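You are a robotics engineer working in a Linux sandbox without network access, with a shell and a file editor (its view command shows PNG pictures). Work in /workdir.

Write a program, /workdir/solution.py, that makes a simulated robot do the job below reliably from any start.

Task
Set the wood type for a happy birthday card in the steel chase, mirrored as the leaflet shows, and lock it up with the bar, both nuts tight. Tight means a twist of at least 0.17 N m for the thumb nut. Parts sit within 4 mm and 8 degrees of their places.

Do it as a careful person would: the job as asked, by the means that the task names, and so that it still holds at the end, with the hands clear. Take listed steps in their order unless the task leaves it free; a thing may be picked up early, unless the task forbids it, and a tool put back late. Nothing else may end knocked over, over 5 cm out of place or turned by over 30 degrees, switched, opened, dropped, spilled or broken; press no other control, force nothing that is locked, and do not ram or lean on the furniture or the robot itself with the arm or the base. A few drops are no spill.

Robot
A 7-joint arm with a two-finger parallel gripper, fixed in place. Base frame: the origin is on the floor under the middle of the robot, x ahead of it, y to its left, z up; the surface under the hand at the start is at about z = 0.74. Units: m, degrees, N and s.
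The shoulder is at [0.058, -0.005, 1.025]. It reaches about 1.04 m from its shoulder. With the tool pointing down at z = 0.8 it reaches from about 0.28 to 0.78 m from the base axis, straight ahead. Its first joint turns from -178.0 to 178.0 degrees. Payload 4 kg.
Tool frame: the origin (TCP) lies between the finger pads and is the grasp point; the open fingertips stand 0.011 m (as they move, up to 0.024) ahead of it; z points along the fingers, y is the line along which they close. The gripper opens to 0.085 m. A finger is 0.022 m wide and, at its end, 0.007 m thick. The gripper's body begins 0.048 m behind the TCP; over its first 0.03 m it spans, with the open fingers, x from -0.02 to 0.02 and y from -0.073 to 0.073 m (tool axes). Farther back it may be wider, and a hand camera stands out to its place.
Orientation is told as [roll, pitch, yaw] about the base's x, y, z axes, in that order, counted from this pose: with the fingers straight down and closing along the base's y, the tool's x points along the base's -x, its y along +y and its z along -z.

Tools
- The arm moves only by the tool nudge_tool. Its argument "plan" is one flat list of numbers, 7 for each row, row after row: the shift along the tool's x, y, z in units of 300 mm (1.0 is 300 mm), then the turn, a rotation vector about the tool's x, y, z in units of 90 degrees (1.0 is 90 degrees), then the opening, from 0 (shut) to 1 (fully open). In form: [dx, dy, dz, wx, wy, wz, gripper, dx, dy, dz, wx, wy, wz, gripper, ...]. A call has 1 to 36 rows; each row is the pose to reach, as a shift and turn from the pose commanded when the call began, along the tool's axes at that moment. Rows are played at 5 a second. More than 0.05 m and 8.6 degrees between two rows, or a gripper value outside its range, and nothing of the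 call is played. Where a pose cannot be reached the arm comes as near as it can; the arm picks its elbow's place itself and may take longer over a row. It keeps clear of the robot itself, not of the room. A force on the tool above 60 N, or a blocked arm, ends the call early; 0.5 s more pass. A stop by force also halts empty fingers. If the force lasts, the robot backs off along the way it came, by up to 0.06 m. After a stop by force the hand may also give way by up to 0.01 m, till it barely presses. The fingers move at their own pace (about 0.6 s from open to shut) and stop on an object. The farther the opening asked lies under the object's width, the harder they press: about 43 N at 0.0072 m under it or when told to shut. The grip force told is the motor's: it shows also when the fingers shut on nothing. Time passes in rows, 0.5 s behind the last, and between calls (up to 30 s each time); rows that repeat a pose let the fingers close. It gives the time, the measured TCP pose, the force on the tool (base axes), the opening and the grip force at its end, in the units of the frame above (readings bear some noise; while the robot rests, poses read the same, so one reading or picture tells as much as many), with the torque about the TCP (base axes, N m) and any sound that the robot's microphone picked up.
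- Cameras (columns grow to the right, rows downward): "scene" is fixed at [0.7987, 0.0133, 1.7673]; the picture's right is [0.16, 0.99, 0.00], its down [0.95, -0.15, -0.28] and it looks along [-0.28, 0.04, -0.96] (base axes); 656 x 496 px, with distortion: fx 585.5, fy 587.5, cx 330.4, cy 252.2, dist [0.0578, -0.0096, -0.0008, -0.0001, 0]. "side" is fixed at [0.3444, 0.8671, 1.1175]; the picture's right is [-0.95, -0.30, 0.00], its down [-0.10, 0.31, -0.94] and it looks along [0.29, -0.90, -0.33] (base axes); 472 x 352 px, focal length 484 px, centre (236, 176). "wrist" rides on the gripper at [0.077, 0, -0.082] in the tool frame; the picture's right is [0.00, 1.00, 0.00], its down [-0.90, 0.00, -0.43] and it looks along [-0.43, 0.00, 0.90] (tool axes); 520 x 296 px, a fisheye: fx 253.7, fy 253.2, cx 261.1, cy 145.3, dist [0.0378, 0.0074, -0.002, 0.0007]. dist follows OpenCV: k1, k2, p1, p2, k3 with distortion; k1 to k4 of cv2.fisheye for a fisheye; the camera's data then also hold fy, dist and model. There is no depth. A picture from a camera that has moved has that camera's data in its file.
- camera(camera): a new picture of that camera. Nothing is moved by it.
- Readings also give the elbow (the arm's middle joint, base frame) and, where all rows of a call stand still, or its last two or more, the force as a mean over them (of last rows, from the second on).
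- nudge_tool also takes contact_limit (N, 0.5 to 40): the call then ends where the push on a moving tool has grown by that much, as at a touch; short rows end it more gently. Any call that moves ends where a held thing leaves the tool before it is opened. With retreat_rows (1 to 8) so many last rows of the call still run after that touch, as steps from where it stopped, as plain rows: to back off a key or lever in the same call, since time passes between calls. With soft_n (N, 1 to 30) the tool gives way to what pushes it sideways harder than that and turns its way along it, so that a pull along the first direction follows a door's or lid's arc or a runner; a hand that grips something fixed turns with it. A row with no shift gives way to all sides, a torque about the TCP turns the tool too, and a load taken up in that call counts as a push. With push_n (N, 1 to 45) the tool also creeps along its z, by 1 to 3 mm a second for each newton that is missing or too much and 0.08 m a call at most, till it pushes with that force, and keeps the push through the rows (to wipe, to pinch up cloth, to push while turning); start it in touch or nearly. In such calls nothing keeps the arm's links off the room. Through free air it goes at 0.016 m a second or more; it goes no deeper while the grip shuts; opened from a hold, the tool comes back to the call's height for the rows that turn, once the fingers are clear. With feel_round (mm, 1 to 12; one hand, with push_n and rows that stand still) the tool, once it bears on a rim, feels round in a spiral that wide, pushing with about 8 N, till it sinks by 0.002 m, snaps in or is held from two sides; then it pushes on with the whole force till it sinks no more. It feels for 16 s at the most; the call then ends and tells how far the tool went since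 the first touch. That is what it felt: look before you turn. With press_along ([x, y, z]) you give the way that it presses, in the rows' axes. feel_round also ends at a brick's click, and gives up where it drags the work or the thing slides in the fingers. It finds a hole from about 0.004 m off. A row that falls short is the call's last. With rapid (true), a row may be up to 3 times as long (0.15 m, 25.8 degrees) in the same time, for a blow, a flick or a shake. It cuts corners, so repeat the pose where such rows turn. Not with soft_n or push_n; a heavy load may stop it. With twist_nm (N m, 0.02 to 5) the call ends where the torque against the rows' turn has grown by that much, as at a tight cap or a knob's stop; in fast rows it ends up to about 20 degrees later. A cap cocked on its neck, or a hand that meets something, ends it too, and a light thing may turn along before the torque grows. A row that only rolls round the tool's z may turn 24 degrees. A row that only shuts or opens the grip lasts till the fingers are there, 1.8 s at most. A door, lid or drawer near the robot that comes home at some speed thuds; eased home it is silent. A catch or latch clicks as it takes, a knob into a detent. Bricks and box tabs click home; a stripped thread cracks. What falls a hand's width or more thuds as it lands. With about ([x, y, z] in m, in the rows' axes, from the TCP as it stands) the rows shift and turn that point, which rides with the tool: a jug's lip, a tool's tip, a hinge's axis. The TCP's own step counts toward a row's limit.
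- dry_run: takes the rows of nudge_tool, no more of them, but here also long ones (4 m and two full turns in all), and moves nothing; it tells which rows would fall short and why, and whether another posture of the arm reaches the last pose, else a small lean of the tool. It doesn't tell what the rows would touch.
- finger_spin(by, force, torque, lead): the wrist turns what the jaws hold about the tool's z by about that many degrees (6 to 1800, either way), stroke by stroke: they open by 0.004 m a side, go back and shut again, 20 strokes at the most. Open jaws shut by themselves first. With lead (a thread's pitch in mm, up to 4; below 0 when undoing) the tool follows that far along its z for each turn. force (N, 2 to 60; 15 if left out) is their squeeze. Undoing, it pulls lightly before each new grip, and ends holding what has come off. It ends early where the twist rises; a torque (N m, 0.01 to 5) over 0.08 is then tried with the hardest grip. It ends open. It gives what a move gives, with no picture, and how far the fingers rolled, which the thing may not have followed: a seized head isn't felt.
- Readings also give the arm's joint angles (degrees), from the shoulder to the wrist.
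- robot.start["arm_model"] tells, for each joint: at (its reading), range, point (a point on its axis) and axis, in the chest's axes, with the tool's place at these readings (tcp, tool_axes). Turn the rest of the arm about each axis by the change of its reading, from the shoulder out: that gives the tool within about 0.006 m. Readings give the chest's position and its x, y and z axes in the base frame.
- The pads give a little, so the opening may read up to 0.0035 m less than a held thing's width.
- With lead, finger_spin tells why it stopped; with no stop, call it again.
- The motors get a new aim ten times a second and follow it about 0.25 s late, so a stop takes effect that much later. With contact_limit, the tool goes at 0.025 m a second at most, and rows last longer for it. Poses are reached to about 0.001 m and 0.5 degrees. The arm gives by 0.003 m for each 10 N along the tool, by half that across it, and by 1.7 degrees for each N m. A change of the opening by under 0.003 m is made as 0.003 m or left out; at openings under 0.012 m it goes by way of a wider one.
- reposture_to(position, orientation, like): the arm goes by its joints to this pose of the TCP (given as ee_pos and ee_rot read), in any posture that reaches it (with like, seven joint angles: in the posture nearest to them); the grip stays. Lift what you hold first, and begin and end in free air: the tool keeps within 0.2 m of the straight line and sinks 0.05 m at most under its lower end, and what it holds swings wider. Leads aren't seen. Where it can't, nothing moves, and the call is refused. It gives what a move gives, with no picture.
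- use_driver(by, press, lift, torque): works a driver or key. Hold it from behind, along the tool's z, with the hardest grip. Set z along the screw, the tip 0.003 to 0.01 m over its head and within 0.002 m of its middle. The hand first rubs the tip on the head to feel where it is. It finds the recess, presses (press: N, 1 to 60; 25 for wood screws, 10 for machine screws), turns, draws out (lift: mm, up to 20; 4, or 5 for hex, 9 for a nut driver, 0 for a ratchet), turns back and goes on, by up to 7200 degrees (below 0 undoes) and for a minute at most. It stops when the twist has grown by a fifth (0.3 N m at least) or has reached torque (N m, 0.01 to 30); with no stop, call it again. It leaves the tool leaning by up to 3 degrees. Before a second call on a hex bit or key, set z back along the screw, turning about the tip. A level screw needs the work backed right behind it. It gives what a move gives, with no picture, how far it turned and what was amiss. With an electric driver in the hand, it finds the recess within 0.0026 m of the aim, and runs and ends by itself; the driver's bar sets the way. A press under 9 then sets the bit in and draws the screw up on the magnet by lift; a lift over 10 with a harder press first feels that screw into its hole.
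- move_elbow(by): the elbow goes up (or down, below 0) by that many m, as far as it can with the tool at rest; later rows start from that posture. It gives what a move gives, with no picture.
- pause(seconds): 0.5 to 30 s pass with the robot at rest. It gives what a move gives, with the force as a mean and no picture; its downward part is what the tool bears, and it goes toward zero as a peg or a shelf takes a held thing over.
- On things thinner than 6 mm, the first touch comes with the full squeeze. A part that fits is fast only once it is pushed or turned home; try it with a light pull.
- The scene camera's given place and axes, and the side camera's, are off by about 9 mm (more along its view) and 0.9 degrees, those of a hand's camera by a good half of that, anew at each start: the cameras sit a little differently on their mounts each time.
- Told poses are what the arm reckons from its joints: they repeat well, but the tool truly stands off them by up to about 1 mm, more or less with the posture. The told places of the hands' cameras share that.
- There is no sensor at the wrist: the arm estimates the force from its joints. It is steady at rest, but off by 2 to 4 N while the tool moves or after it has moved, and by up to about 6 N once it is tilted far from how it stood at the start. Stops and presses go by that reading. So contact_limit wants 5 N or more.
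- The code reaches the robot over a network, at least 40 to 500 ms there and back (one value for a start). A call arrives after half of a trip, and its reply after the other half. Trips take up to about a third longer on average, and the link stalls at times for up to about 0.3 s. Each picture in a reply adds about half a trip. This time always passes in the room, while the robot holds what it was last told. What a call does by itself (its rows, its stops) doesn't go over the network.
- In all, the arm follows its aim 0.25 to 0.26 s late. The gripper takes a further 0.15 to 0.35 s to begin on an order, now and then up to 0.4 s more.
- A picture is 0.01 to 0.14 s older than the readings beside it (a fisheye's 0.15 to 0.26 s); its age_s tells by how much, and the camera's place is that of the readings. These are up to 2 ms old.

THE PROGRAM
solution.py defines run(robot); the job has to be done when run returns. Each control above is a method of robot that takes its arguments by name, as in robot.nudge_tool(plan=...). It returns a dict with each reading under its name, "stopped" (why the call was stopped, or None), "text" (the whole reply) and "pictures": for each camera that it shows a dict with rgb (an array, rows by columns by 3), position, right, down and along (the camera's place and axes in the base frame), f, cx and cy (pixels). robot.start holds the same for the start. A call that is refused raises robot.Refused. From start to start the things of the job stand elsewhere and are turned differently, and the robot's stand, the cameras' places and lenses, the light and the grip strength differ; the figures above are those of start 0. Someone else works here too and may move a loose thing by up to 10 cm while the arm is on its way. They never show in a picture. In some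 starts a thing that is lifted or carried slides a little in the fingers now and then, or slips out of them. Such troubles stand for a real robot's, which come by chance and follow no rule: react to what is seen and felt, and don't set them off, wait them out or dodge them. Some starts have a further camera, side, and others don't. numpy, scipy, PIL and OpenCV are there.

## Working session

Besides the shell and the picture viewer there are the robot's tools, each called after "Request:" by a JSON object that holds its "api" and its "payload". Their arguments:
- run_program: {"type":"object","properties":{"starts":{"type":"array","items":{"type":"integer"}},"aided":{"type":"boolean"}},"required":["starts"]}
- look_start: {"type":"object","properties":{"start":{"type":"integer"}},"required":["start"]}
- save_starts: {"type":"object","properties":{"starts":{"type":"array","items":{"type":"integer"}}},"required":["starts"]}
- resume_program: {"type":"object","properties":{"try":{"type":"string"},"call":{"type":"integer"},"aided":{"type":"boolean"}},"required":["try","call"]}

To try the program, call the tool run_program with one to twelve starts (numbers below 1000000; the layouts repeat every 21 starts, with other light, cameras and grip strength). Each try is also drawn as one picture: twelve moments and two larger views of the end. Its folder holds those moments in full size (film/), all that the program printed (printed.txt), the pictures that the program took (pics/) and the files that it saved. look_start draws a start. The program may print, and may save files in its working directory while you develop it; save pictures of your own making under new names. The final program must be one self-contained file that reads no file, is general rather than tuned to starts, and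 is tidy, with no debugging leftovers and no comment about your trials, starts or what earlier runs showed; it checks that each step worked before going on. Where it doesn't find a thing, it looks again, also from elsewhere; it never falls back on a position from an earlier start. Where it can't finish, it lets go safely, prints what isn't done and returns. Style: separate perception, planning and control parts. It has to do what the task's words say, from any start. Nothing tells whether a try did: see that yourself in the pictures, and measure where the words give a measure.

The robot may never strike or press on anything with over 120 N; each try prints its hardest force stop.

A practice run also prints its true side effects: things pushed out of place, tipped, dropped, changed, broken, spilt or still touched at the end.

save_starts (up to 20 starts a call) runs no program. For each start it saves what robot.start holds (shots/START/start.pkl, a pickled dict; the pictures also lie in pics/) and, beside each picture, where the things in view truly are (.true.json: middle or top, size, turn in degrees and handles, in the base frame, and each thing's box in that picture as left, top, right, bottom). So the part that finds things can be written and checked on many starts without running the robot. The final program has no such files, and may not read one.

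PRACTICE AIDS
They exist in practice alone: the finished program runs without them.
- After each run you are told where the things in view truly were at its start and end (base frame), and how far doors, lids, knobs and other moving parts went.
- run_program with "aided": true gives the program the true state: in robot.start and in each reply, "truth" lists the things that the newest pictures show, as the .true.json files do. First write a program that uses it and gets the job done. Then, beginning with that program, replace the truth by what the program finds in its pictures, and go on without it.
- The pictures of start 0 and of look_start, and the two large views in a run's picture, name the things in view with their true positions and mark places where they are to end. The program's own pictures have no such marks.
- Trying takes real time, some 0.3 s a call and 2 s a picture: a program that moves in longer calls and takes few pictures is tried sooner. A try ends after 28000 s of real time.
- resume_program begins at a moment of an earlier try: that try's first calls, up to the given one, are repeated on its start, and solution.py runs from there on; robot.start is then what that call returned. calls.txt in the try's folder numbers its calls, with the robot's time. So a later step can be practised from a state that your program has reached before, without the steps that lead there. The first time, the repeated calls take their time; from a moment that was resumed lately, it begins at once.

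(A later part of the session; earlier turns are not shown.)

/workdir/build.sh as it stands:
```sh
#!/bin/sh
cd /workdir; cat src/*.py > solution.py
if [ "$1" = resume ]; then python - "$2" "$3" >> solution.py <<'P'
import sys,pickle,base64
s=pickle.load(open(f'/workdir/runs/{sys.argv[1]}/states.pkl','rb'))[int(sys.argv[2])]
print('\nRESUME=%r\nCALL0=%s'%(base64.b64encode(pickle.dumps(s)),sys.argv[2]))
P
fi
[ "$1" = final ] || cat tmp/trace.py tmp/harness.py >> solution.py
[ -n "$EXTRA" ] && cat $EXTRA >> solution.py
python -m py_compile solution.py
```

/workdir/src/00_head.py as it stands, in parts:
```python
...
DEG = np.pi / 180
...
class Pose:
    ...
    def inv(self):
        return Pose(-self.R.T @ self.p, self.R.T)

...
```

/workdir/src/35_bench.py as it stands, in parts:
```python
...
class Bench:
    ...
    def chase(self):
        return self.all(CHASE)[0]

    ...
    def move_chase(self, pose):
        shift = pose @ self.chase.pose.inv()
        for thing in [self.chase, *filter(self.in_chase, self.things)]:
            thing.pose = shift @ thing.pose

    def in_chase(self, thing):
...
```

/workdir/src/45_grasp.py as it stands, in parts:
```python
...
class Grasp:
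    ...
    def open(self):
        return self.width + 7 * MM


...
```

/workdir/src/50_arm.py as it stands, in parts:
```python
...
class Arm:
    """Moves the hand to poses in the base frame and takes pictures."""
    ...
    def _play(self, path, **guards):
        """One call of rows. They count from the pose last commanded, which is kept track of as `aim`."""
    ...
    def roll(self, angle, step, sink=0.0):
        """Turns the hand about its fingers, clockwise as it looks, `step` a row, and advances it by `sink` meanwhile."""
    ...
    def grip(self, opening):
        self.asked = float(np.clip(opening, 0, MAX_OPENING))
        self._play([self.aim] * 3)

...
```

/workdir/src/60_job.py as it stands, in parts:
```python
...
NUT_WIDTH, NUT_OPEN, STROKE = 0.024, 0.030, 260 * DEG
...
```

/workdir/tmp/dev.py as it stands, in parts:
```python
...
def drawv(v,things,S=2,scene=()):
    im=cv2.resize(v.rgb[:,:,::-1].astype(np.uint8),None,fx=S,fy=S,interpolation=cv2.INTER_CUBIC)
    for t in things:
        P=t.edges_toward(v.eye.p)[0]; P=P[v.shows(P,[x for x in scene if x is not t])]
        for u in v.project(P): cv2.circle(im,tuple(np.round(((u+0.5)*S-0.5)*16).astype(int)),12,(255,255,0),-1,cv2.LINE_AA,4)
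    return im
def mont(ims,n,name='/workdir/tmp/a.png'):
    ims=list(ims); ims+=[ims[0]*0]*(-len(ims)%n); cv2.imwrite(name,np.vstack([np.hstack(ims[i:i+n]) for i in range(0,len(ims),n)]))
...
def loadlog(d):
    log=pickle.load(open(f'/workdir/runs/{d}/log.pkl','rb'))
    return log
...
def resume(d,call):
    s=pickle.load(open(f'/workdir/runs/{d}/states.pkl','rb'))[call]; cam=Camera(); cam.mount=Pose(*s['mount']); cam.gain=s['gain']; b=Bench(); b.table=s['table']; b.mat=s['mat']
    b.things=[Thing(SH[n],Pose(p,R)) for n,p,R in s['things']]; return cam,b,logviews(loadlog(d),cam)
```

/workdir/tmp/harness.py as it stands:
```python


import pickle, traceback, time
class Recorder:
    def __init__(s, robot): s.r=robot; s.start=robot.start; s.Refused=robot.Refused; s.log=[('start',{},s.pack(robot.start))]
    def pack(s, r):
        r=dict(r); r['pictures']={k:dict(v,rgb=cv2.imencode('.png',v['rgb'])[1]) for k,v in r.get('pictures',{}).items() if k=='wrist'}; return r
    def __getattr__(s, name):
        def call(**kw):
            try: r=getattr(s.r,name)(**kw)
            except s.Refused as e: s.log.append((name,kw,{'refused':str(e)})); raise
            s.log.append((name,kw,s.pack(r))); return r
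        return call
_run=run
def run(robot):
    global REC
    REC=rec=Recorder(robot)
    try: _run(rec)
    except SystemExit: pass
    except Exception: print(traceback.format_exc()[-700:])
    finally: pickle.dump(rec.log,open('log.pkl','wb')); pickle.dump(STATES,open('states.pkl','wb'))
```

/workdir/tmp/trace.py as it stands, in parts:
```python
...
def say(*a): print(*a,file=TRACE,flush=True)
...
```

```bash
cd /workdir && ls runs | tail -8; for s in 2 9 11; do echo "--- $s"; grep -n -A32 -m1 'left nut' runs/021_start$s/trace.txt | cut -c1-150 | grep -v 'chase True' | head -30; done; ls start0/pics
```

```text
017_start0
018_start0
019_start0
020_start0
021_start1
021_start11
021_start2
021_start9
--- 2
156:== #305 t510 the left nut
157-   confirm nut True 0.81 moved -0.1 -0.4 -0.0 0.0 -0.0 -0.0 
158-   #310 picked at 646.1 -152.8 745.2 side 0 slant 0 w 24.0 open 24.6 grasp 0.0 0.0 29.1 tilt 0 j -25.5 56.6 -22.7 68.4 21.9 58.9 90.7
159-   in hand: ('-0.2 0.1 0.3 -0.0 1.2 0.0', '0.78')
161-   #313 move  at 0.1 -0.4 12.7 -0.2 0.1 0.1 F -1.4 0.7 0.5
162-   #314 move STOP stopped in row 5: the force on the tool chang at -0.1 -0.2 5.8 -0.2 -0.0 0.1 F -0.7 -0.0 0.2
163-   confirm nut True 0.77 moved 0.2 0.4 -0.0 0.0 -0.0 0.1 slot -0.4 0.1 6.0 0.0 0.0 0.1
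164-== #317 t530 the left nut
166-   #319 gauge True -0.4 0.4 6.8 0.67
168-   #327 gauge True -0.5 0.3 6.0 0.71
170-   #335 gauge True -0.4 0.3 5.3 0.78
172-   #343 gauge True -0.5 0.3 4.7 0.74
174-   #351 gauge True -0.4 0.3 4.0 0.74
176-   #359 gauge True -0.4 0.4 3.0 0.77
178-   #367 gauge True -0.4 0.3 2.5 0.73
180-   #375 gauge True -0.4 0.4 2.2 0.71
182-   #383 gauge True -0.4 0.4 1.5 0.64
184-   #391 gauge True -0.4 0.5 2.3 0.64
186-   #399 gauge False 0.0 -0.1 -0.6 0.21
187-  !! TROUBLE #399 it is not on its stud
188-  recover #399 
--- 9
168:== #330 t567 the left nut
169-   confirm nut True 0.81 moved 0.4 -0.1 -0.0 0.0 0.0 -3.3 
170-   #335 picked at 702.9 94.1 748.7 side 0 slant 18 w 24.0 open 24.8 grasp 0.0 0.0 29.1 tilt 0 j 14.9 65.3 -6.3 46.7 23.9 75.3 61.9
171-   in hand: ('0.2 -0.0 0.3 0.0 2.1 -0.0', '0.83')
173-   #338 move  at 0.2 -0.5 13.7 -0.0 -0.1 -0.2 F -2.0 0.4 -0.1
174-   #339 move STOP stopped in row 6: the force on the tool chang at 0.3 0.1 5.9 -0.0 -0.1 -0.2 F -2.0 1.7 -1.2
175-   confirm nut True 0.79 moved 0.2 -0.2 -0.0 0.0 -0.0 -0.1 slot 0.3 -0.0 6.0 0.0 0.0 -0.1
176-== #342 t586 the left nut
178-   #344 gauge True -0.0 0.0 5.4 0.80
180-   #352 gauge True 0.1 0.2 5.2 0.81
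182-   #360 gauge True -0.0 -0.1 4.6 0.81
184-   #368 gauge True -0.1 0.2 4.0 0.78
186-   #376 gauge True 0.1 0.0 3.0 0.80
188-   #384 gauge True -0.1 0.1 2.8 0.75
190-   #392 gauge True 0.1 -0.0 1.7 0.72
192-   #400 gauge True 0.0 0.1 3.1 0.80
194-   #408 gauge True 0.0 0.3 1.8 0.79
196-   #416 gauge True 0.1 0.1 1.3 0.74
198-   #424 gauge False 0.0 -0.9 -0.0 0.45
199-  !! TROUBLE #424 it is not on its stud
200-  recover #424 
--- 11
192:== #362 t672 the left nut
193-   confirm nut True 0.74 moved -0.1 0.1 -0.0 -0.0 -0.0 1.3 
194-   #367 picked at 699.4 225.0 751.5 side 0 slant 6 w 24.0 open 24.7 grasp 0.0 0.0 29.1 tilt 0 j 18.0 67.1 -13.5 39.9 18.2 76.0 60.3
195-   in hand: ('0.3 -0.0 0.4 -0.0 6.0 0.0', '0.85')
197-   #370 move  at 0.2 -0.2 13.2 -0.0 -0.1 0.1 F -0.1 1.1 2.9
198-   #371 move STOP stopped in row 6: the force on the tool chang at 0.3 -0.5 5.5 -0.0 -0.1 0.0 F -2.6 1.1 1.4
199-   confirm nut True 0.82 moved 0.3 -0.0 -0.0 0.0 -0.0 -0.1 slot 0.3 -0.0 6.0 0.0 -0.0 -0.1
200-== #374 t691 the left nut
202-   #376 gauge True -0.0 -0.0 5.2 0.81
204-   #384 gauge True 0.0 -0.0 4.9 0.82
206-   #392 gauge True -0.2 -0.0 4.4 0.80
208-   #400 gauge True -0.0 -0.1 3.3 0.81
210-   #408 gauge True -0.2 -0.0 3.2 0.79
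212-   #416 gauge True -0.0 0.1 2.4 0.78
214-   #424 gauge True 0.6 0.5 0.6 0.73
215-   twist False idle 0.01 0.10 0.05 -0.00 0.06 0.02 0.01 -0.03 0.02 0.09 0.11 0.20 0.08 0.02 0.10 0.04 -0.10 0.05 0.01 0.11 0.08 grip 21.0
217-   #450 gauge False -0.6 -0.4 0.6 0.23
218-  !! TROUBLE #450 it is not on its stud
219-  recover #450 
220-   review dropped []
221-   adopt [('nut', 0, '9', '415.7 77.3 759.6')] ['1.37']
222-   missing []
223-== #457 t822 the spacer
224-  !! TROUBLE #457 something is in the way
000_scene.json
000_scene.png
000_side.json
000_side.png
000_wrist.json
000_wrist.png
```

View /workdir/start0/pics/000_scene.png

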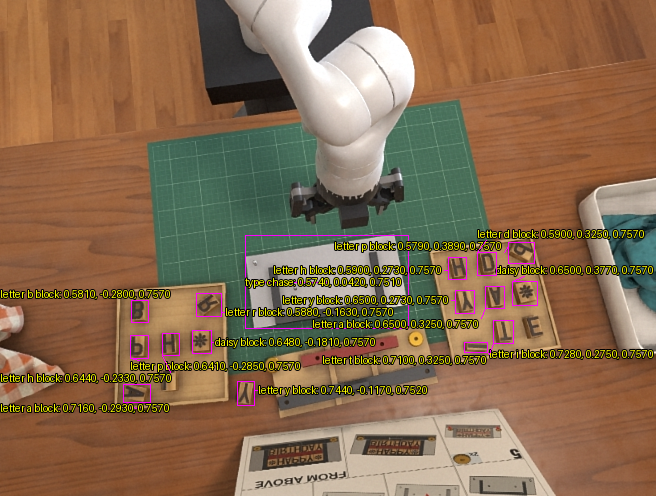

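```bash
cd /workdir && cat > tmp/g1.py <<'E'
exec(open('/workdir/tmp/dev.py').read())
ims=[]
for d,c0,calls in [('021_start2',317,(383,391,399)),('021_start9',342,(400,416,424)),('021_start11',374,(416,424,450))]:
    cam,b,V=resume(d,c0)
    for v in V:
        if v.call in calls:
            ims.append(drawv(v,[],1))
mont(ims,3)
E
python tmp/g1.py
```

```text
(no output)
```

View /workdir/tmp/a.png

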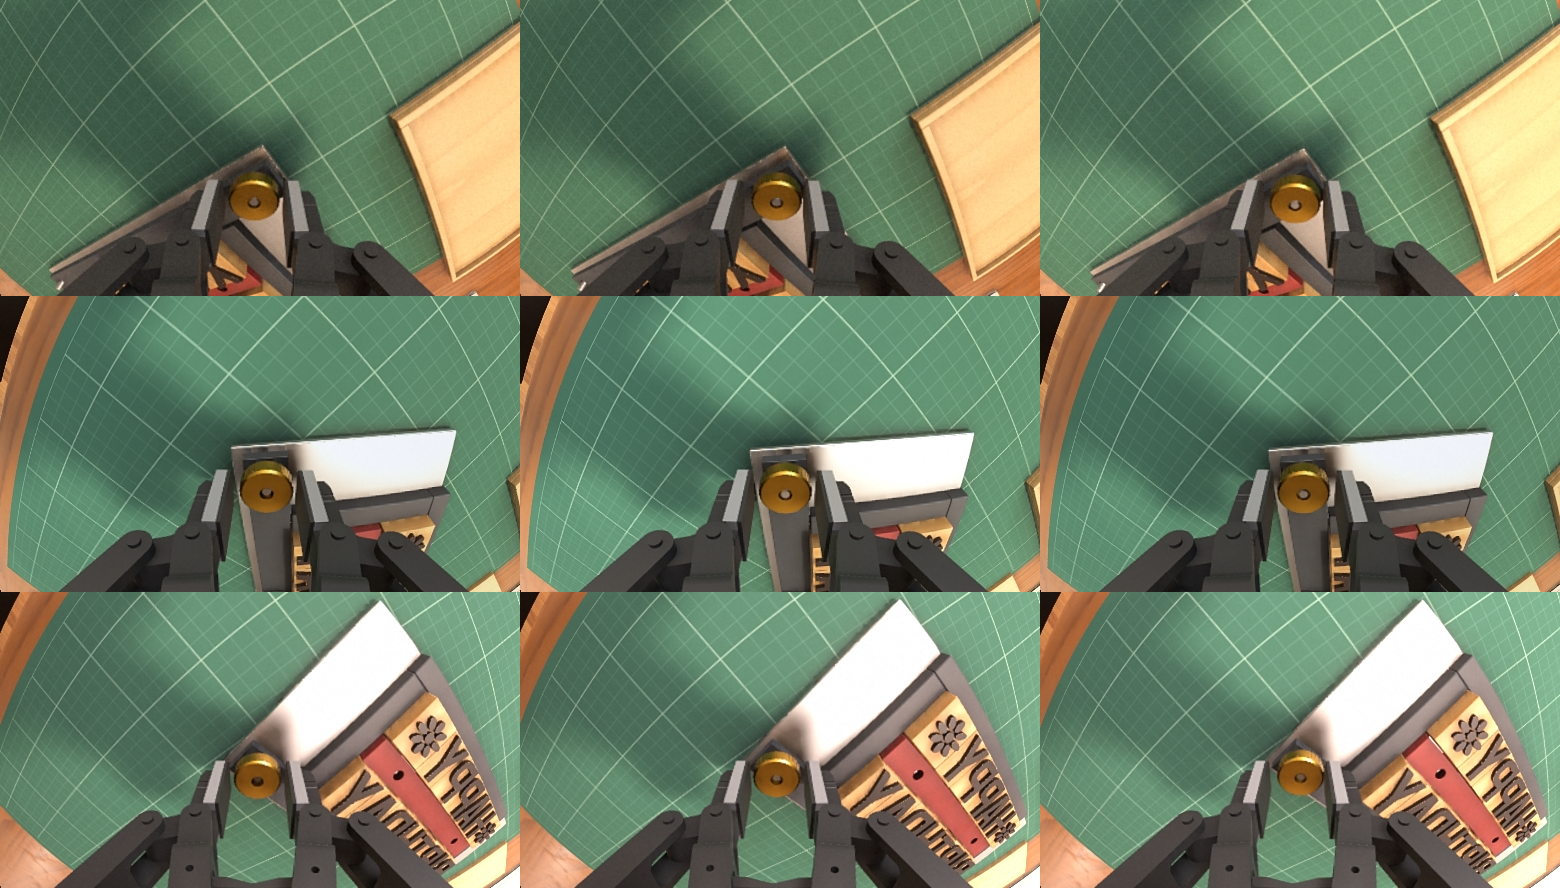

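```bash
cd /workdir && sed -n 164,187p runs/021_start2/trace.txt | cut -c1-100; sed -n 176,199p runs/021_start9/trace.txt | cut -c1-100; sed -n 200,218p runs/021_start11/trace.txt | cut -c1-100;  grep -n -A60 -m1 'left nut' runs/021_start1/trace.txt | cut -c1-160
```

```text
== #317 t530 the left nut
   chase True 0.59 -0.8 -0.2 -0.0 -0.0 -0.0 -0.2
   #319 gauge True -0.4 0.4 6.8 0.67
   chase True 0.54 -0.8 -0.2 -0.0 0.0 -0.0 -0.2
   #327 gauge True -0.5 0.3 6.0 0.71
   chase True 0.57 0.2 -0.1 -0.0 -0.0 0.0 0.0
   #335 gauge True -0.4 0.3 5.3 0.78
   chase True 0.56 -0.1 0.2 -0.0 0.0 -0.0 0.1
   #343 gauge True -0.5 0.3 4.7 0.74
   chase True 0.57 0.0 -0.1 -0.0 0.0 0.0 -0.1
   #351 gauge True -0.4 0.3 4.0 0.74
   chase True 0.55 0.6 0.4 -0.0 -0.0 0.0 0.2
   #359 gauge True -0.4 0.4 3.0 0.77
   chase True 0.56 -0.6 -0.1 -0.0 0.0 -0.0 -0.2
   #367 gauge True -0.4 0.3 2.5 0.73
   chase True 0.59 0.2 -0.1 -0.0 -0.0 0.0 -0.0
   #375 gauge True -0.4 0.4 2.2 0.71
   chase True 0.49 -0.0 0.1 -0.0 -0.0 0.0 0.3
   #383 gauge True -0.4 0.4 1.5 0.64
   chase True 0.36 0.2 -0.7 -0.0 -0.0 0.0 -0.5
   #391 gauge True -0.4 0.5 2.3 0.64
   chase True 0.20 1.5 -0.3 -0.0 -0.0 0.0 0.8
   #399 gauge False 0.0 -0.1 -0.6 0.21
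  !! TROUBLE #399 it is not on its stud
== #342 t586 the left nut
   chase True 0.64 0.4 -0.2 -0.0 -0.0 -0.0 0.2
   #344 gauge True -0.0 0.0 5.4 0.80
   chase True 0.61 -0.6 -0.6 0.0 -0.0 -0.0 -0.3
   #352 gauge True 0.1 0.2 5.2 0.81
   chase True 0.62 0.0 -0.1 -0.0 -0.0 -0.0 -0.0
   #360 gauge True -0.0 -0.1 4.6 0.81
   chase True 0.63 0.3 0.4 0.0 0.0 -0.0 -0.0
   #368 gauge True -0.1 0.2 4.0 0.78
   chase True 0.63 -0.0 0.0 0.0 0.0 0.0 0.1
   #376 gauge True 0.1 0.0 3.0 0.80
   chase True 0.62 -0.2 -0.5 0.0 0.0 0.0 -0.2
   #384 gauge True -0.1 0.1 2.8 0.75
   chase True 0.65 0.1 0.9 0.0 0.0 0.0 0.2
   #392 gauge True 0.1 -0.0 1.7 0.72
   chase True 0.59 -0.7 -0.2 0.1 0.0 0.0 -0.7
   #400 gauge True 0.0 0.1 3.1 0.80
   chase True 0.76 -0.5 1.2 0.0 0.0 -0.0 1.0
   #408 gauge True 0.0 0.3 1.8 0.79
   chase True 0.31 -0.0 -0.4 0.1 0.0 0.0 -0.3
   #416 gauge True 0.1 0.1 1.3 0.74
   chase True 0.17 1.9 1.5 0.0 0.0 0.0 0.0
   #424 gauge False 0.0 -0.9 -0.0 0.45
  !! TROUBLE #424 it is not on its stud
== #374 t691 the left nut
   chase True 0.78 0.2 0.0 -0.0 0.0 -0.0 0.1
   #376 gauge True -0.0 -0.0 5.2 0.81
   chase True 0.70 0.3 -0.2 0.0 0.0 -0.0 -0.0
   #384 gauge True 0.0 -0.0 4.9 0.82
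   chase True 0.71 0.3 -0.2 0.0 -0.0 -0.0 -0.1
   #392 gauge True -0.2 -0.0 4.4 0.80
   chase True 0.68 -0.4 0.0 -0.0 -0.0 0.0 0.2
   #400 gauge True -0.0 -0.1 3.3 0.81
   chase True 0.68 0.7 0.0 0.0 0.0 -0.0 -0.2
   #408 gauge True -0.2 -0.0 3.2 0.79
   chase True 0.67 0.1 0.3 0.0 0.0 0.0 0.2
   #416 gauge True -0.0 0.1 2.4 0.78
   chase True 0.56 -0.4 -0.8 0.0 -0.0 0.0 -0.1
   #424 gauge True 0.6 0.5 0.6 0.73
   twist False idle 0.01 0.10 0.05 -0.00 0.06 0.02 0.01 -0.03 0.02 0.09 0.11 0.20 0.08 0.02 0.10 0.0
   chase True 0.24 0.8 -0.1 -0.0 -0.0 0.0 -0.0
   #450 gauge False -0.6 -0.4 0.6 0.23
  !! TROUBLE #450 it is not on its stud
243:== #520 t898 the left nut
244-   confirm nut True 0.73 moved 0.1 -0.6 0.0 0.0 -0.0 0.0 
245-   #525 picked at 662.6 236.2 751.3 side 0 slant 0 w 24.0 open 24.8 grasp 0.0 0.0 29.1 tilt 0 j 15.5 60.5 -14.5 55.3 13.7 65.6 61.3
246-   in hand: ('0.3 -0.2 0.1 0.0 1.3 -0.0', '0.85')
247-   chase True 0.83 0.0 -0.1 0.0 0.0 -0.0 -0.0
248-   #528 move  at -0.3 0.4 12.9 0.3 0.1 0.2 F 0.8 1.9 -0.1
249-   #529 move STOP stopped in row 5: the force on the tool chang at 0.1 0.1 5.6 0.2 0.1 0.2 F 1.3 1.5 1.4
250-   confirm nut True 0.79 moved 0.1 -0.1 -0.0 0.0 -0.0 -0.0 slot 0.0 0.1 6.0 0.0 0.0 -0.0
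251-== #532 t917 the left nut
252-   chase True 0.65 -0.5 -0.2 -0.0 0.0 -0.0 0.0
253-   #534 gauge True -0.3 0.2 7.1 0.81
254-   chase True 0.59 -0.6 0.1 0.0 0.0 -0.0 -0.1
255-   #542 gauge True -0.1 0.1 6.0 0.84
256-   chase True 0.59 0.8 0.5 -0.0 0.0 -0.0 0.3
257-   #550 gauge True -0.0 0.1 5.6 0.79
258-   chase True 0.60 -0.4 -1.1 0.0 0.0 -0.0 -0.1
259-   #558 gauge True -0.2 0.2 4.6 0.81
260-   chase True 0.59 0.8 0.5 -0.0 0.0 -0.0 0.1
261-   #566 gauge True -0.4 0.2 3.9 0.80
262-   chase True 0.58 0.5 0.7 0.0 -0.0 0.0 0.1
263-   #574 gauge True -0.4 0.3 3.2 0.82
264-   chase True 0.59 -0.8 -0.7 -0.0 0.0 -0.0 0.2
265-   #582 gauge True 0.0 0.1 2.4 0.79
266-   chase True 0.59 0.0 -0.2 -0.0 0.0 -0.0 -0.3
267-   #590 gauge True -0.4 0.2 1.8 0.85
268-   chase True 0.58 -0.3 0.1 0.0 -0.0 0.0 -0.1
269-   #598 gauge True -0.1 0.1 1.3 0.81
270-   chase True 0.58 0.3 0.3 0.0 0.0 -0.0 0.0
271-   #606 gauge True -0.4 0.2 0.9 0.81
272-   twist True idle -0.00 -0.02 0.42 0.17 0.41 0.10 0.17 grip 43.3
273-== #616 t1061 the right nut
274-   confirm nut True 0.78 moved -0.1 0.3 -0.0 0.0 0.0 0.0 
275-   #621 picked at 689.6 -45.1 745.4 side 0 slant 0 w 24.0 open 24.8 grasp 0.0 0.0 29.1 tilt 0 j -25.8 71.3 -61.4 59.6 58.6 77.0 64.5
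276-   in hand: ('-0.6 -0.3 -0.2 0.1 1.4 -0.0', '0.84')
277-   chase True 0.88 -0.2 0.5 0.0 -0.0 0.0 -0.2
278-   #624 move  at 0.0 -0.7 12.9 0.0 0.0 0.2 F 1.5 1.9 -1.7
279-   #625 move STOP stopped in row 5: the force on the tool chang at -0.6 -0.1 6.4 0.1 0.0 0.1 F 1.5 1.8 -1.0
280-   confirm nut True 0.72 moved -0.4 0.6 0.0 -0.0 -0.0 -0.0 slot -0.6 -0.4 6.0 0.0 0.0 -0.0
281-== #628 t1080 the right nut
282-   chase True 0.67 0.9 -0.6 0.0 -0.0 -0.0 -0.2
283-   #630 gauge True 0.0 0.1 6.1 0.75
284-   chase True 0.55 -0.6 -0.3 0.0 -0.0 -0.0 0.3
285-   #638 gauge True 0.1 -0.0 5.3 0.80
286-   chase True 0.74 0.0 0.5 -0.0 0.0 -0.0 0.1
287-   #646 gauge True 0.2 -0.1 3.7 0.77
288-   chase True 0.67 0.6 0.8 -0.0 -0.0 -0.0 -0.3
289-   #654 gauge True 0.1 0.0 3.9 0.78
290-   chase True 0.60 -0.9 -0.7 0.0 -0.0 -0.0 0.5
291-   #662 gauge True 0.1 -0.0 2.9 0.78
292-   chase True 0.58 -0.2 -0.1 -0.0 0.0 -0.0 -0.4
293-   #670 gauge True -0.0 0.1 2.3 0.75
294-   chase True 0.55 0.0 -0.2 0.0 -0.0 0.0 0.0
295-   #678 gauge True -0.2 0.5 2.4 0.75
296-   chase True 0.61 0.1 0.3 -0.0 -0.0 -0.0 -0.0
297-   #686 gauge True 0.0 0.1 0.7 0.71
298-   twist False idle -0.04 -0.07 -0.01 0.00 0.00 -0.14 0.01 -0.02 0.03 -0.12 0.09 -0.06 -0.10 0.01 0.00 0.13 0.10 0.12 -0.01 0.08 0.03 grip 43.6
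299-   chase True 0.63 0.5 0.5 -0.0 0.0 -0.0 0.1
300-   #712 gauge True 0.0 0.0 0.0 0.76
301-   twist True idle -0.04 0.15 0.01 -0.00 0.25 0.08 0.08 -0.02 0.04 0.10 0.13 0.06 0.20 -0.02 0.48 0.11 0.24 0.31 0.19 grip 44.0
302-   chase True 0.76 -0.9 -0.7 -0.0 -0.0 0.0 -0.0
303-   review dropped []
```

```bash
cd /workdir && python - <<'E'
import pickle,numpy as np
for d in ('021_start11','021_start2','021_start1'):
    S=pickle.load(open(f'runs/{d}/states.pkl','rb'))
    print(d,[(k,'%.0e'%abs(np.linalg.det([R for n,p,R in s['things'] if n=='chase'][0])-1)) for k,s in list(S.items())[::2]][:18])
E
grep -n -B9 -A22 'TROUBLE #223' runs/021_start1/trace.txt | cut -c1-190
```

```text
021_start11 [(64, '4e-16'), (91, '3e-15'), (119, '3e-14'), (147, '2e-13'), (175, '2e-12'), (205, '2e-11'), (240, '2e-10'), (263, '5e-10'), (291, '5e-09'), (316, '1e-08'), (350, '4e-07'), (374, '3e-06'), (464, '2e-02'), (526, '4e-16'), (540, '4e-16'), (602, '1e-15')]
021_start2 [(54, '2e-16'), (82, '4e-15'), (110, '3e-14'), (139, '3e-13'), (169, '3e-12'), (201, '2e-11'), (229, '2e-10'), (257, '2e-09'), (293, '5e-08'), (317, '5e-07'), (413, '8e-02'), (477, '2e-16'), (491, '2e-16'), (553, '2e-16')]
021_start1 [(54, '7e-16'), (81, '8e-15'), (108, '2e-14'), (136, '2e-13'), (167, '2e-12'), (195, '2e-11'), (230, '2e-10'), (292, '8e-16'), (306, '8e-16'), (375, '4e-15'), (404, '4e-14'), (439, '1e-12'), (453, '1e-12'), (520, '1e-15'), (616, '2e-10')]
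101-== #209 t335 D in the bottom row
102-   confirm D True 0.76 moved 0.0 -0.3 -0.0 -0.0 0.0 0.8 
103-   #214 picked at 538.6 375.2 757.0 side 0 slant 0 w 34.0 open 34.0 grasp 4.0 0.0 36.3 tilt 0 j 30.2 54.6 -15.9 67.9 15.3 59.3 42.6
104-   in hand: ('-0.4 -0.3 0.6 -0.1 0.5 0.8', '0.80')
105-   chase True 0.90 0.5 0.3 0.0 0.0 -0.0 0.1
106-   #218 move  at 4.3 -1.2 13.2 -0.0 -0.1 -0.1 F -0.3 0.7 0.4
107-   #219 move  at 1.2 0.4 4.1 -0.0 -0.2 -0.1 F 2.6 0.7 0.2
108-   #220 move  at 1.1 0.5 4.1 -0.0 -0.3 -0.1 F 3.1 0.9 0.0
109-   confirm D True 0.84 moved -1.1 -4.3 -0.0 0.0 0.0 0.4 slot 4.4 -0.9 -0.0 -0.0 0.0 0.4
110:  !! TROUBLE #223 it does not sit in its place
111-  recover #223 
112-   review dropped []
113-   missing []
114-== #230 t361 D in the bottom row
115-  !! TROUBLE #230 the hand has no room to take it
116-  recover #230 
117-   review dropped []
118-   missing []
119-== #237 t396 D in the bottom row
120-  !! TROUBLE #237 the hand has no room to take it
121-  recover #237 afresh
122-   adopt [('leaflet', 0, '1', '884.2 80.4 861.4')] ['1.78', '1.60', '1.44', '1.23', '1.00']
123-   adopt [('chase', 0, '0', '524.7 78.9 751.5')] ['1.67', '0.73', '0.62', '0.73', '0.69']
124-   review dropped []
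125-   adopt [('tray', 0, '0', '599.5 -173.1 745.9'), ('tray', 0, '0', '598.5 376.2 745.9')] ['1.96', '1.94', '0.81', '0.74']
126-   adopt [('board', 0, '0', '689.3 123.2 747.4')] ['1.49', '0.79', '0.75']
127-   confirm tray True 0.90 moved 0.2 -0.4 -0.1 -0.0 0.0 -0.0 
128-   confirm board True 0.59 moved 0.3 -0.6 -0.2 0.0 -0.1 -0.0 
129-   confirm tray True 0.86 moved 0.2 -0.6 -0.2 0.0 0.0 0.0 
130-   adopt [('bar', 0, '0', '720.3 122.5 764.5')] ['1.89']
131-   adopt [('nut', 0, '0', '662.6 236.7 751.2'), ('nut', 0, '0', '689.9 -45.4 745.5')] ['1.76', '1.75']
132-   adopt [('E', 0, '0', '658.7 427.5 757.0'), ('I', 0, '0', '645.8 323.7 756.9'), ('T', 0, '0', '658.7 375.7 757.0'), ('L', 0, '0', '659.4 -173.7 757.0'), ('H', 0, '0', '538.7 323.5 756.
```

```bash
cd /workdir && cat > tmp/g2.py <<'E'
exec(open('/workdir/tmp/dev.py').read())
import os
for d in sorted(os.listdir('runs')):
    if not os.path.exists(f'runs/{d}/log.pkl') or d<'014': continue
    log=loadlog(d)
    g=[(i,r['gripper_force'],round(r['opening']*1e3,1)) for i,(n,k,r) in enumerate(log) if n=='nudge_tool' and 'gripper_force' in r and k['plan'][-1]==0 and log[i-1][1].get('plan',[1])[-1]!=0]
    print(d,len(g),[x for x in g if x[1]<38][:8],np.median([x[1] for x in g]) if g else '')
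log=loadlog('021_start11')
for i in list(range(424,432))+[446,447]:
    n,k,r=log[i]; print(i,n,r.get('gripper_force'),r.get('opening'),r.get('ee_pos'),r.get('wrist_force'))
for i in range(224,231):
    n,k,r=log[i]; print(i,n,r.get('ee_pos'),r.get('ee_rot'),r.get('joint angles'),r['text'][:200].split('\n')[0])
E
python tmp/g2.py; grep -n -B7 -A12 -m1 '#228' runs/021_start11/trace.txt | cut -c1-170
```

```text
014_start0 30 [] 42.9
015_start0 2 [] 43.3
016_start0 10 [] 42.8
017_start0 3 [] 43.1
018_start0 10 [] 42.95
019_start0 2 [] 42.95
020_start0 11 [] 42.7
021_start1 58 [] 43.8
021_start11 49 [(69, 22.1, 17.9), (73, 21.3, 17.9), (81, 21.8, 28.1), (85, 22.2, 28.1), (95, 21.8, 33.8), (99, 22.0, 33.8), (109, 22.0, 33.8), (113, 21.5, 33.8)] 21.8
021_start2 46 [(58, 29.8, 17.9), (63, 29.3, 17.9), (71, 29.8, 28.1), (76, 30.0, 28.1), (86, 29.5, 33.9), (90, 30.0, 33.9), (100, 29.2, 33.9), (104, 29.9, 33.9)] 29.8
021_start9 50 [(68, 22.0, 18.1), (72, 21.9, 18.1), (80, 21.6, 28.1), (84, 21.7, 28.1), (94, 21.6, 34.0), (98, 22.0, 34.0), (109, 21.5, 34.0), (113, 21.7, 34.0)] 21.75
424 camera None None None None
425 nudge_tool 0.2 0.03 [0.4155, 0.0757, 0.7832] [-0.9, -0.1, 2.9]
426 nudge_tool 22.0 0.0247 [0.4162, 0.0764, 0.7835] [0.7, 3.7, 1.7]
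427 nudge_tool 21.9 0.0247 [0.416, 0.0763, 0.7834] [1.8, 4.4, 0.7]
428 nudge_tool 21.6 0.0247 [0.4159, 0.0762, 0.7834] [0.1, 2.8, 0.1]
429 nudge_tool 22.4 0.0247 [0.4158, 0.0762, 0.7834] [1.3, 2.1, 0.7]
430 nudge_tool 21.3 0.0247 [0.4156, 0.0764, 0.7834] [-0.1, 4.4, -0.8]
431 nudge_tool 21.6 0.0247 [0.4155, 0.0764, 0.7833] [0.3, 6.4, 1.8]
446 nudge_tool 21.0 0.0243 [0.4151, 0.0762, 0.7825] [1.0, 4.7, 0.0]
447 nudge_tool 0.1 0.0304 [0.4151, 0.0762, 0.7825] [0.5, 0.8, 0.0]
224 nudge_tool [0.7237, 0.3279, 0.7843] [0.0, -23.2, -19.7] [27.9, 65.5, -16.2, 51.4, 41.0, 55.9, 106.1] time_s: 399.0
225 nudge_tool [0.7243, 0.328, 0.8048] [0.0, -23.2, -19.7] [27.8, 64.2, -16.7, 50.5, 40.4, 57.9, 107.3] time_s: 400.6
226 nudge_tool [0.5028, 0.1225, 0.8271] [-0.4, -21.9, -169.2] [16.1, 49.4, 3.6, 76.6, -4.2, 76.1, -0.7] time_s: 406.9
227 camera None None None taken
228 nudge_tool [0.5147, 0.1233, 0.8167] [-0.1, -48.2, -169.7] [12.9, 75.1, -1.9, 35.4, -1.4, 117.6, -4.1] time_s: 409.0
229 nudge_tool [0.5154, 0.1232, 0.8265] [-0.2, -47.5, -169.6] [13.6, 73.7, 0.9, 36.3, -3.3, 117.5, -3.0] time_s: 409.8
230 nudge_tool [0.7118, 0.3328, 0.8383] [0.4, -58.9, -20.5] [49.3, 61.2, 5.7, 75.5, 78.3, 48.9, 53.2] time_s: 417.7
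103-   #217 move  at 1.1 0.0 4.3 0.0 0.0 0.1 F -1.3 1.4 1.4
104-   confirm A True 0.83 moved 1.4 -0.1 -0.0 -0.0 0.0 0.4 slot 1.3 -0.3 -0.0 -0.0 0.0 0.4
105-== #220 t387 D in the bottom row
106-   confirm D True 0.78 moved -0.2 -0.1 -0.0 0.0 0.0 -0.2 
107-   #225 picked at 728.6 326.7 757.2 side 0 slant 1 w 34.0 open 33.8 grasp 4.6 0.0 39.0 tilt 22 j 27.8 64.2 -16.7 50.5 40.4 57.9 107.3
108-   in hand: ('12.9 -0.2 -1.4 0.1 35.8 -0.2', '0.68')
109-   chase True 0.76 -1.9 -0.5 0.0 -0.0 0.0 -0.2
110:   #228 move STOP out of reach at 6.6 -1.1 28.2 -0.0 -9.5 -0.0 F 1.9 0.1 3.9
111-   #229 move STOP out of reach at 7.7 -1.3 37.9 0.0 -10.2 -0.0 F 1.7 1.3 1.6
112-  !! TROUBLE #229 out of reach
113-  recover #229 
114-   review dropped []
115-   missing []
116-== #240 t433 D in the bottom row
117-   confirm D False 0.14 moved 0.0 0.0 0.0 0.0 0.0 0.0 
118-  !! TROUBLE #242 it is not where it was
119-  recover #242 
120-   review dropped []
121-   adopt [('D', 0, '18', '732.9 324.5 760.6')] ['0.86']
122-   missing []
```

```bash
cd /workdir && python - <<'E'
import re
p='src/35_bench.py'; s=open(p).read()
s=s.replace('''        shift = pose @ self.chase.pose.inv()
        for thing in [self.chase, *filter(self.in_chase, self.things)]:
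            thing.pose = shift @ thing.pose
''','''        for thing in filter(self.in_chase, self.things):
            thing.pose = pose @ self.chase.pose.inv() @ thing.pose
        self.chase.pose = pose
''')
open(p,'w').write(s)
E
cat > tmp/x1.py <<'E'
def _run(robot):
    arm=Arm(robot); arm.asked=NUT_OPEN
    for rep in range(2):
        arm.grip(0)
        out=[]
        for k in range(70):
            arm.roll(3*DEG,7*DEG,0.0)
            out.append((arm.twist,arm.opening*1e3,arm.joint/DEG))
        say('stroke',rep,out)
        arm.grip(NUT_OPEN)
        idle=[]
        for k in range(21):
            arm.roll(-10*DEG,20*DEG); idle.append(arm.twist)
        say('back',idle)
    idle=[]
    for k in range(20):
        arm.roll(3*DEG,20*DEG); idle.append(arm.twist)
    say('free',idle)
    r=robot.finger_spin(by=60,torque=0.2,lead=1.0); print(r['text'][:700])
    r=robot.finger_spin(by=60,torque=0.4,lead=1.0); print(r['text'][:700])
E
EXTRA=tmp/x1.py ./build.sh
```

```text
(no output)
```

Request:
{"api": "resume_program", "payload": {"try": "021_start11", "call": 449, "aided": true}}

```text
start 11: the program ran to its end; ended at 1011 s after 208 calls; force stops 0; side effects: none; picture: runs/022_start11/film.png
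truly, at the start (base frame, m): type chase middle [0.524, 0.145, 0.751], turned 10.0 degrees; daisy block middle [0.65, 0.427, 0.757], turned -87.0 degrees; letter h block middle [0.59, 0.323, 0.757], turned -89.0 degrees; letter a block middle [0.65, 0.375, 0.757], turned -92.0 degrees; letter p block middle [0.59, 0.427, 0.757], turned -93.0 degrees; letter p block middle [0.716, -0.235, 0.757], turned -109.0 degrees; letter y block middle [0.538, 0.278, 0.752], turned -156.0 degrees; daisy block middle [0.65, -0.123, 0.757], turned -90.0 degrees; letter b block middle [0.575, -0.224, 0.757], turned -107.0 degrees; letter i block middle [0.642, 0.253, 0.746], turned -146.0 degrees; letter r block middle [0.573, -0.15, 0.757], turned -16.0 degrees; letter t block middle [0.71, 0.375, 0.757], turned -93.0 degrees; letter h block middle [0.623, -0.17, 0.757], turned -136.0 degrees; letter d block middle [0.729, 0.326, 0.757], turned 160.0 degrees; letter a block middle [0.628, -0.062, 0.752], turned -86.0 degrees; letter y block middle [0.728, -0.111, 0.757], turned -155.0 degrees
truly, at the end (base frame, m): type chase middle [0.524, 0.145, 0.751], turned 10.0 degrees; daisy block middle [0.45, 0.166, 0.758], turned -170.0 degrees; letter h block middle [0.559, 0.185, 0.758], turned 10.0 degrees; letter a block middle [0.538, 0.181, 0.758], turned 10.0 degrees; letter p block middle [0.496, 0.174, 0.758], turned 10.0 degrees; letter p block middle [0.517, 0.177, 0.758], turned 10.0 degrees; letter y block middle [0.456, 0.113, 0.758], turned 10.0 degrees; daisy block middle [0.584, 0.19, 0.758], turned 11.0 degrees; letter b block middle [0.596, 0.138, 0.758], turned 10.0 degrees; letter i block middle [0.579, 0.136, 0.758], turned -170.0 degrees; letter r block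 middle [0.562, 0.132, 0.758], turned 10.0 degrees; letter t block middle [0.541, 0.127, 0.758], turned 10.0 degrees; letter h block middle [0.52, 0.124, 0.758], turned 10.0 degrees; letter d block middle [0.499, 0.121, 0.758], turned 10.0 degrees; letter a block middle [0.478, 0.117, 0.758], turned 10.0 degrees; letter y block middle [0.475, 0.17, 0.758], turned 10.0 degrees
time_s: 1003.2
ee_pos: [0.4152, 0.0747, 0.7831]
ee_rot: [-0.2, 0.0, -104.9]
wrist_force: [-1.7, 0.3, 3.3]
mean force: [-1.83, 0.3, 3.15]
moment: [-0.07, -0.35, -0.07]
opening: 0.0376
gripper_force: 0.1
joint angles: [-32.3, 62.5, -74.4, 120.1, 71.6, 64.1, -4.6]
elbow: [0.3681, -0.2068, 1.2251]
chest position: [0.0, -0.0001, 1.0247]
chest axes: [[1.0, 0.0, 0.0], [0.0, 1.0, 0.0], [0.0, 0.0, 1.0]]
fingers rolled: 2.0
strokes: 2
stopped: the twist at the wrist rose to the torque asked for
time_s: 1010.9
ee_pos: [0.4139, 0.0762, 0.7836]
ee_rot: [0.0, -0.1, -164.7]
wrist_force: [-1.0, 2.3, -0.3]
mean force: [-1.0, 1.77, -1.48]
moment: [-0.43, -0.15, 0.0]
opening: 0.0376
gripper_force: 0.1
joint angles: [-15.1, 40.0, -38.5, 120.8, 44.9, 34.6, -40.4]
elbow: [0.3159, -0.076, 1.3498]
chest position: [0.0, -0.0001, 1.0247]
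chest axes: [[1.0, 0.0, 0.0], [0.0, 1.0, 0.0], [0.0, 0.0, 1.0]]
fingers rolled: 60.0
strokes: 1
```

```bash
cd /workdir && cat > tmp/p1.py <<'E'
import numpy as np, cv2, re
L=open('/workdir/runs/022_start11/trace.txt').read().replace('np.float64','').split('\n')
im=np.full((700,1100,3),255,np.uint8); row=0
for l in L:
    if l.startswith('stroke'):
        a=np.array(eval(l[l.index('['):])); print('mean %.3f sd %.3f'%(a[:,0].mean(),a[:,0].std()), 'folded',np.round(a[:,0].reshape(-1,10).mean(0),2),np.round(a[:,1].reshape(-1,10).mean(0),2), 'joint',a[0,2],a[-1,2])
        y0=250+row*330; row+=1
        for t in (0,0.17,0.3): cv2.line(im,(0,int(y0-t*500)),(1100,int(y0-t*500)),(180,180,180))
        cv2.polylines(im,[np.c_[np.arange(70)*15+10,y0-a[:,0]*500].astype(np.int32)],False,(0,0,255),2)
        cv2.polylines(im,[np.c_[np.arange(70)*15+10,y0-(a[:,1]-23.8)*100].astype(np.int32)],False,(255,0,0),1)
    elif l.startswith(('back','free')):
        a=np.array(eval(l[l.index('['):])); print(l[:4],'mean %.3f sd %.3f'%(a.mean(),a.std()),a)
cv2.imwrite('/workdir/tmp/a.png',im)
E
python tmp/p1.py
```

```text
mean 0.050 sd 0.051 folded [0.04 0.06 0.05 0.03 0.04 0.05 0.06 0.06 0.05 0.05] [24.64 24.59 24.59 24.59 24.59 24.59 24.59 24.59 24.59 24.59] joint 56.1 -133.5
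back mean 0.052 sd 0.060 [ 0.1   0.07  0.01  0.01  0.02  0.15  0.13 -0.03  0.04 -0.02 -0.03 -0.01
 -0.02  0.13  0.13  0.07  0.11  0.06  0.13  0.05 -0.01]
mean 0.059 sd 0.091 folded [0.07 0.08 0.08 0.06 0.02 0.05 0.03 0.07 0.06 0.07] [24.07 24.13 24.24 24.24 24.24 24.3  24.3  24.3  24.24 24.13] joint 56.0 -133.4
back mean 0.075 sd 0.045 [ 0.07  0.09  0.1   0.16  0.14  0.12  0.02  0.11  0.04  0.12  0.08  0.04
  0.07  0.08  0.07  0.07  0.09  0.03  0.02 -0.04  0.09]
free mean 0.081 sd 0.041 [0.05 0.05 0.06 0.09 0.08 0.11 0.12 0.15 0.16 0.15 0.11 0.08 0.08 0.06
 0.05 0.06 0.05 0.01 0.08 0.02]
```

View /workdir/tmp/a.png

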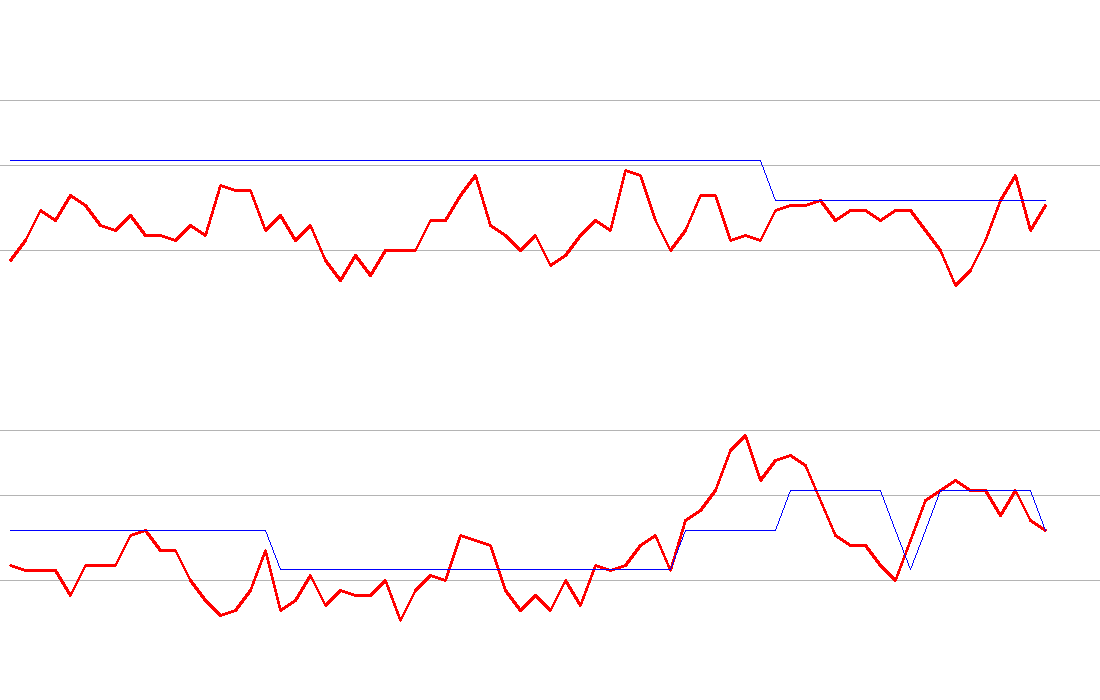

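```bash
cd /workdir && grep -n 'finger_spin' runs/022_start11/calls.txt | cut -c1-100; sed -n '632,640p' runs/022_start11/calls.txt | cut -c1-100; cat > tmp/x1.py <<'E'
def _run(robot):
    arm=Arm(robot); arm.asked=NUT_OPEN
    def trial(a,step):
        t0=arm.twist; arm.grip(0); t1=arm.twist; o1=arm.opening; arm.roll(a*DEG,step*DEG); t2=arm.twist; o2=arm.opening
        arm._play([arm.aim]*3); t3=arm.twist; arm.grip(NUT_OPEN); t4=arm.twist; arm._play([arm.aim]*3); t5=arm.twist
        say('a %d: open %.2f shut %.2f rolled %.2f rest %.2f opened %.2f rest %.2f | held %.2f  %.1f %.1f'%(a,t0,t1,t2,t3,t4,t5,t3-t5,o1*1e3,o2*1e3))
    for a in (4,4,4,4,4,4,4,4,7,7,7,7,7,7,7,7,11,11,11,11,11,11,11,11): trial(a,7)
    arm.roll(-176*DEG,20*DEG)
    for a in (17,17,17,17,17,17,23,23,23,23): trial(a,24)
E
EXTRA=tmp/x1.py ./build.sh
```

```text
656:656 1003.2 s finger_spin
657:657 1010.9 s finger_spin
632 972.4 s nudge_tool
633 973.2 s nudge_tool
634 974.0 s nudge_tool
635 974.8 s nudge_tool
636 975.7 s nudge_tool
637 976.5 s nudge_tool
638 977.3 s nudge_tool
639 978.2 s nudge_tool
640 979.0 s nudge_tool
```

Request:
{"api": "resume_program", "payload": {"try": "022_start11", "call": 635, "aided": true}}

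```text
start 11: the program ran to its end; ended at 1209 s after 172 calls; force stops 0; side effects: none; picture: runs/023_start11/film.png
truly, at the start (base frame, m): type chase middle [0.524, 0.145, 0.751], turned 10.0 degrees; daisy block middle [0.65, 0.427, 0.757], turned -87.0 degrees; letter h block middle [0.59, 0.323, 0.757], turned -89.0 degrees; letter a block middle [0.65, 0.375, 0.757], turned -92.0 degrees; letter p block middle [0.59, 0.427, 0.757], turned -93.0 degrees; letter p block middle [0.716, -0.235, 0.757], turned -109.0 degrees; letter y block middle [0.538, 0.278, 0.752], turned -156.0 degrees; daisy block middle [0.65, -0.123, 0.757], turned -90.0 degrees; letter b block middle [0.575, -0.224, 0.757], turned -107.0 degrees; letter i block middle [0.642, 0.253, 0.746], turned -146.0 degrees; letter r block middle [0.573, -0.15, 0.757], turned -16.0 degrees; letter t block middle [0.71, 0.375, 0.757], turned -93.0 degrees; letter h block middle [0.623, -0.17, 0.757], turned -136.0 degrees; letter d block middle [0.729, 0.326, 0.757], turned 160.0 degrees; letter a block middle [0.628, -0.062, 0.752], turned -86.0 degrees; letter y block middle [0.728, -0.111, 0.757], turned -155.0 degrees
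truly, at the end (base frame, m): type chase middle [0.524, 0.145, 0.751], turned 10.0 degrees; daisy block middle [0.45, 0.166, 0.758], turned -170.0 degrees; letter h block middle [0.559, 0.185, 0.758], turned 10.0 degrees; letter a block middle [0.538, 0.181, 0.758], turned 10.0 degrees; letter p block middle [0.496, 0.174, 0.758], turned 10.0 degrees; letter p block middle [0.517, 0.178, 0.758], turned 10.0 degrees; letter y block middle [0.456, 0.113, 0.758], turned 10.0 degrees; daisy block middle [0.584, 0.19, 0.758], turned 10.0 degrees; letter b block middle [0.596, 0.138, 0.758], turned 10.0 degrees; letter i block middle [0.579, 0.136, 0.758], turned -170.0 degrees; letter r block middle [0.562, 0.132, 0.758], turned 10.0 degrees; letter t block middle [0.541, 0.128, 0.758], turned 10.0 degrees; letter h block middle [0.52, 0.124, 0.758], turned 10.0 degrees; letter d block middle [0.499, 0.121, 0.758], turned 10.0 degrees; letter a block middle [0.478, 0.117, 0.758], turned 10.0 degrees; letter y block middle [0.475, 0.17, 0.758], turned 10.0 degrees
```

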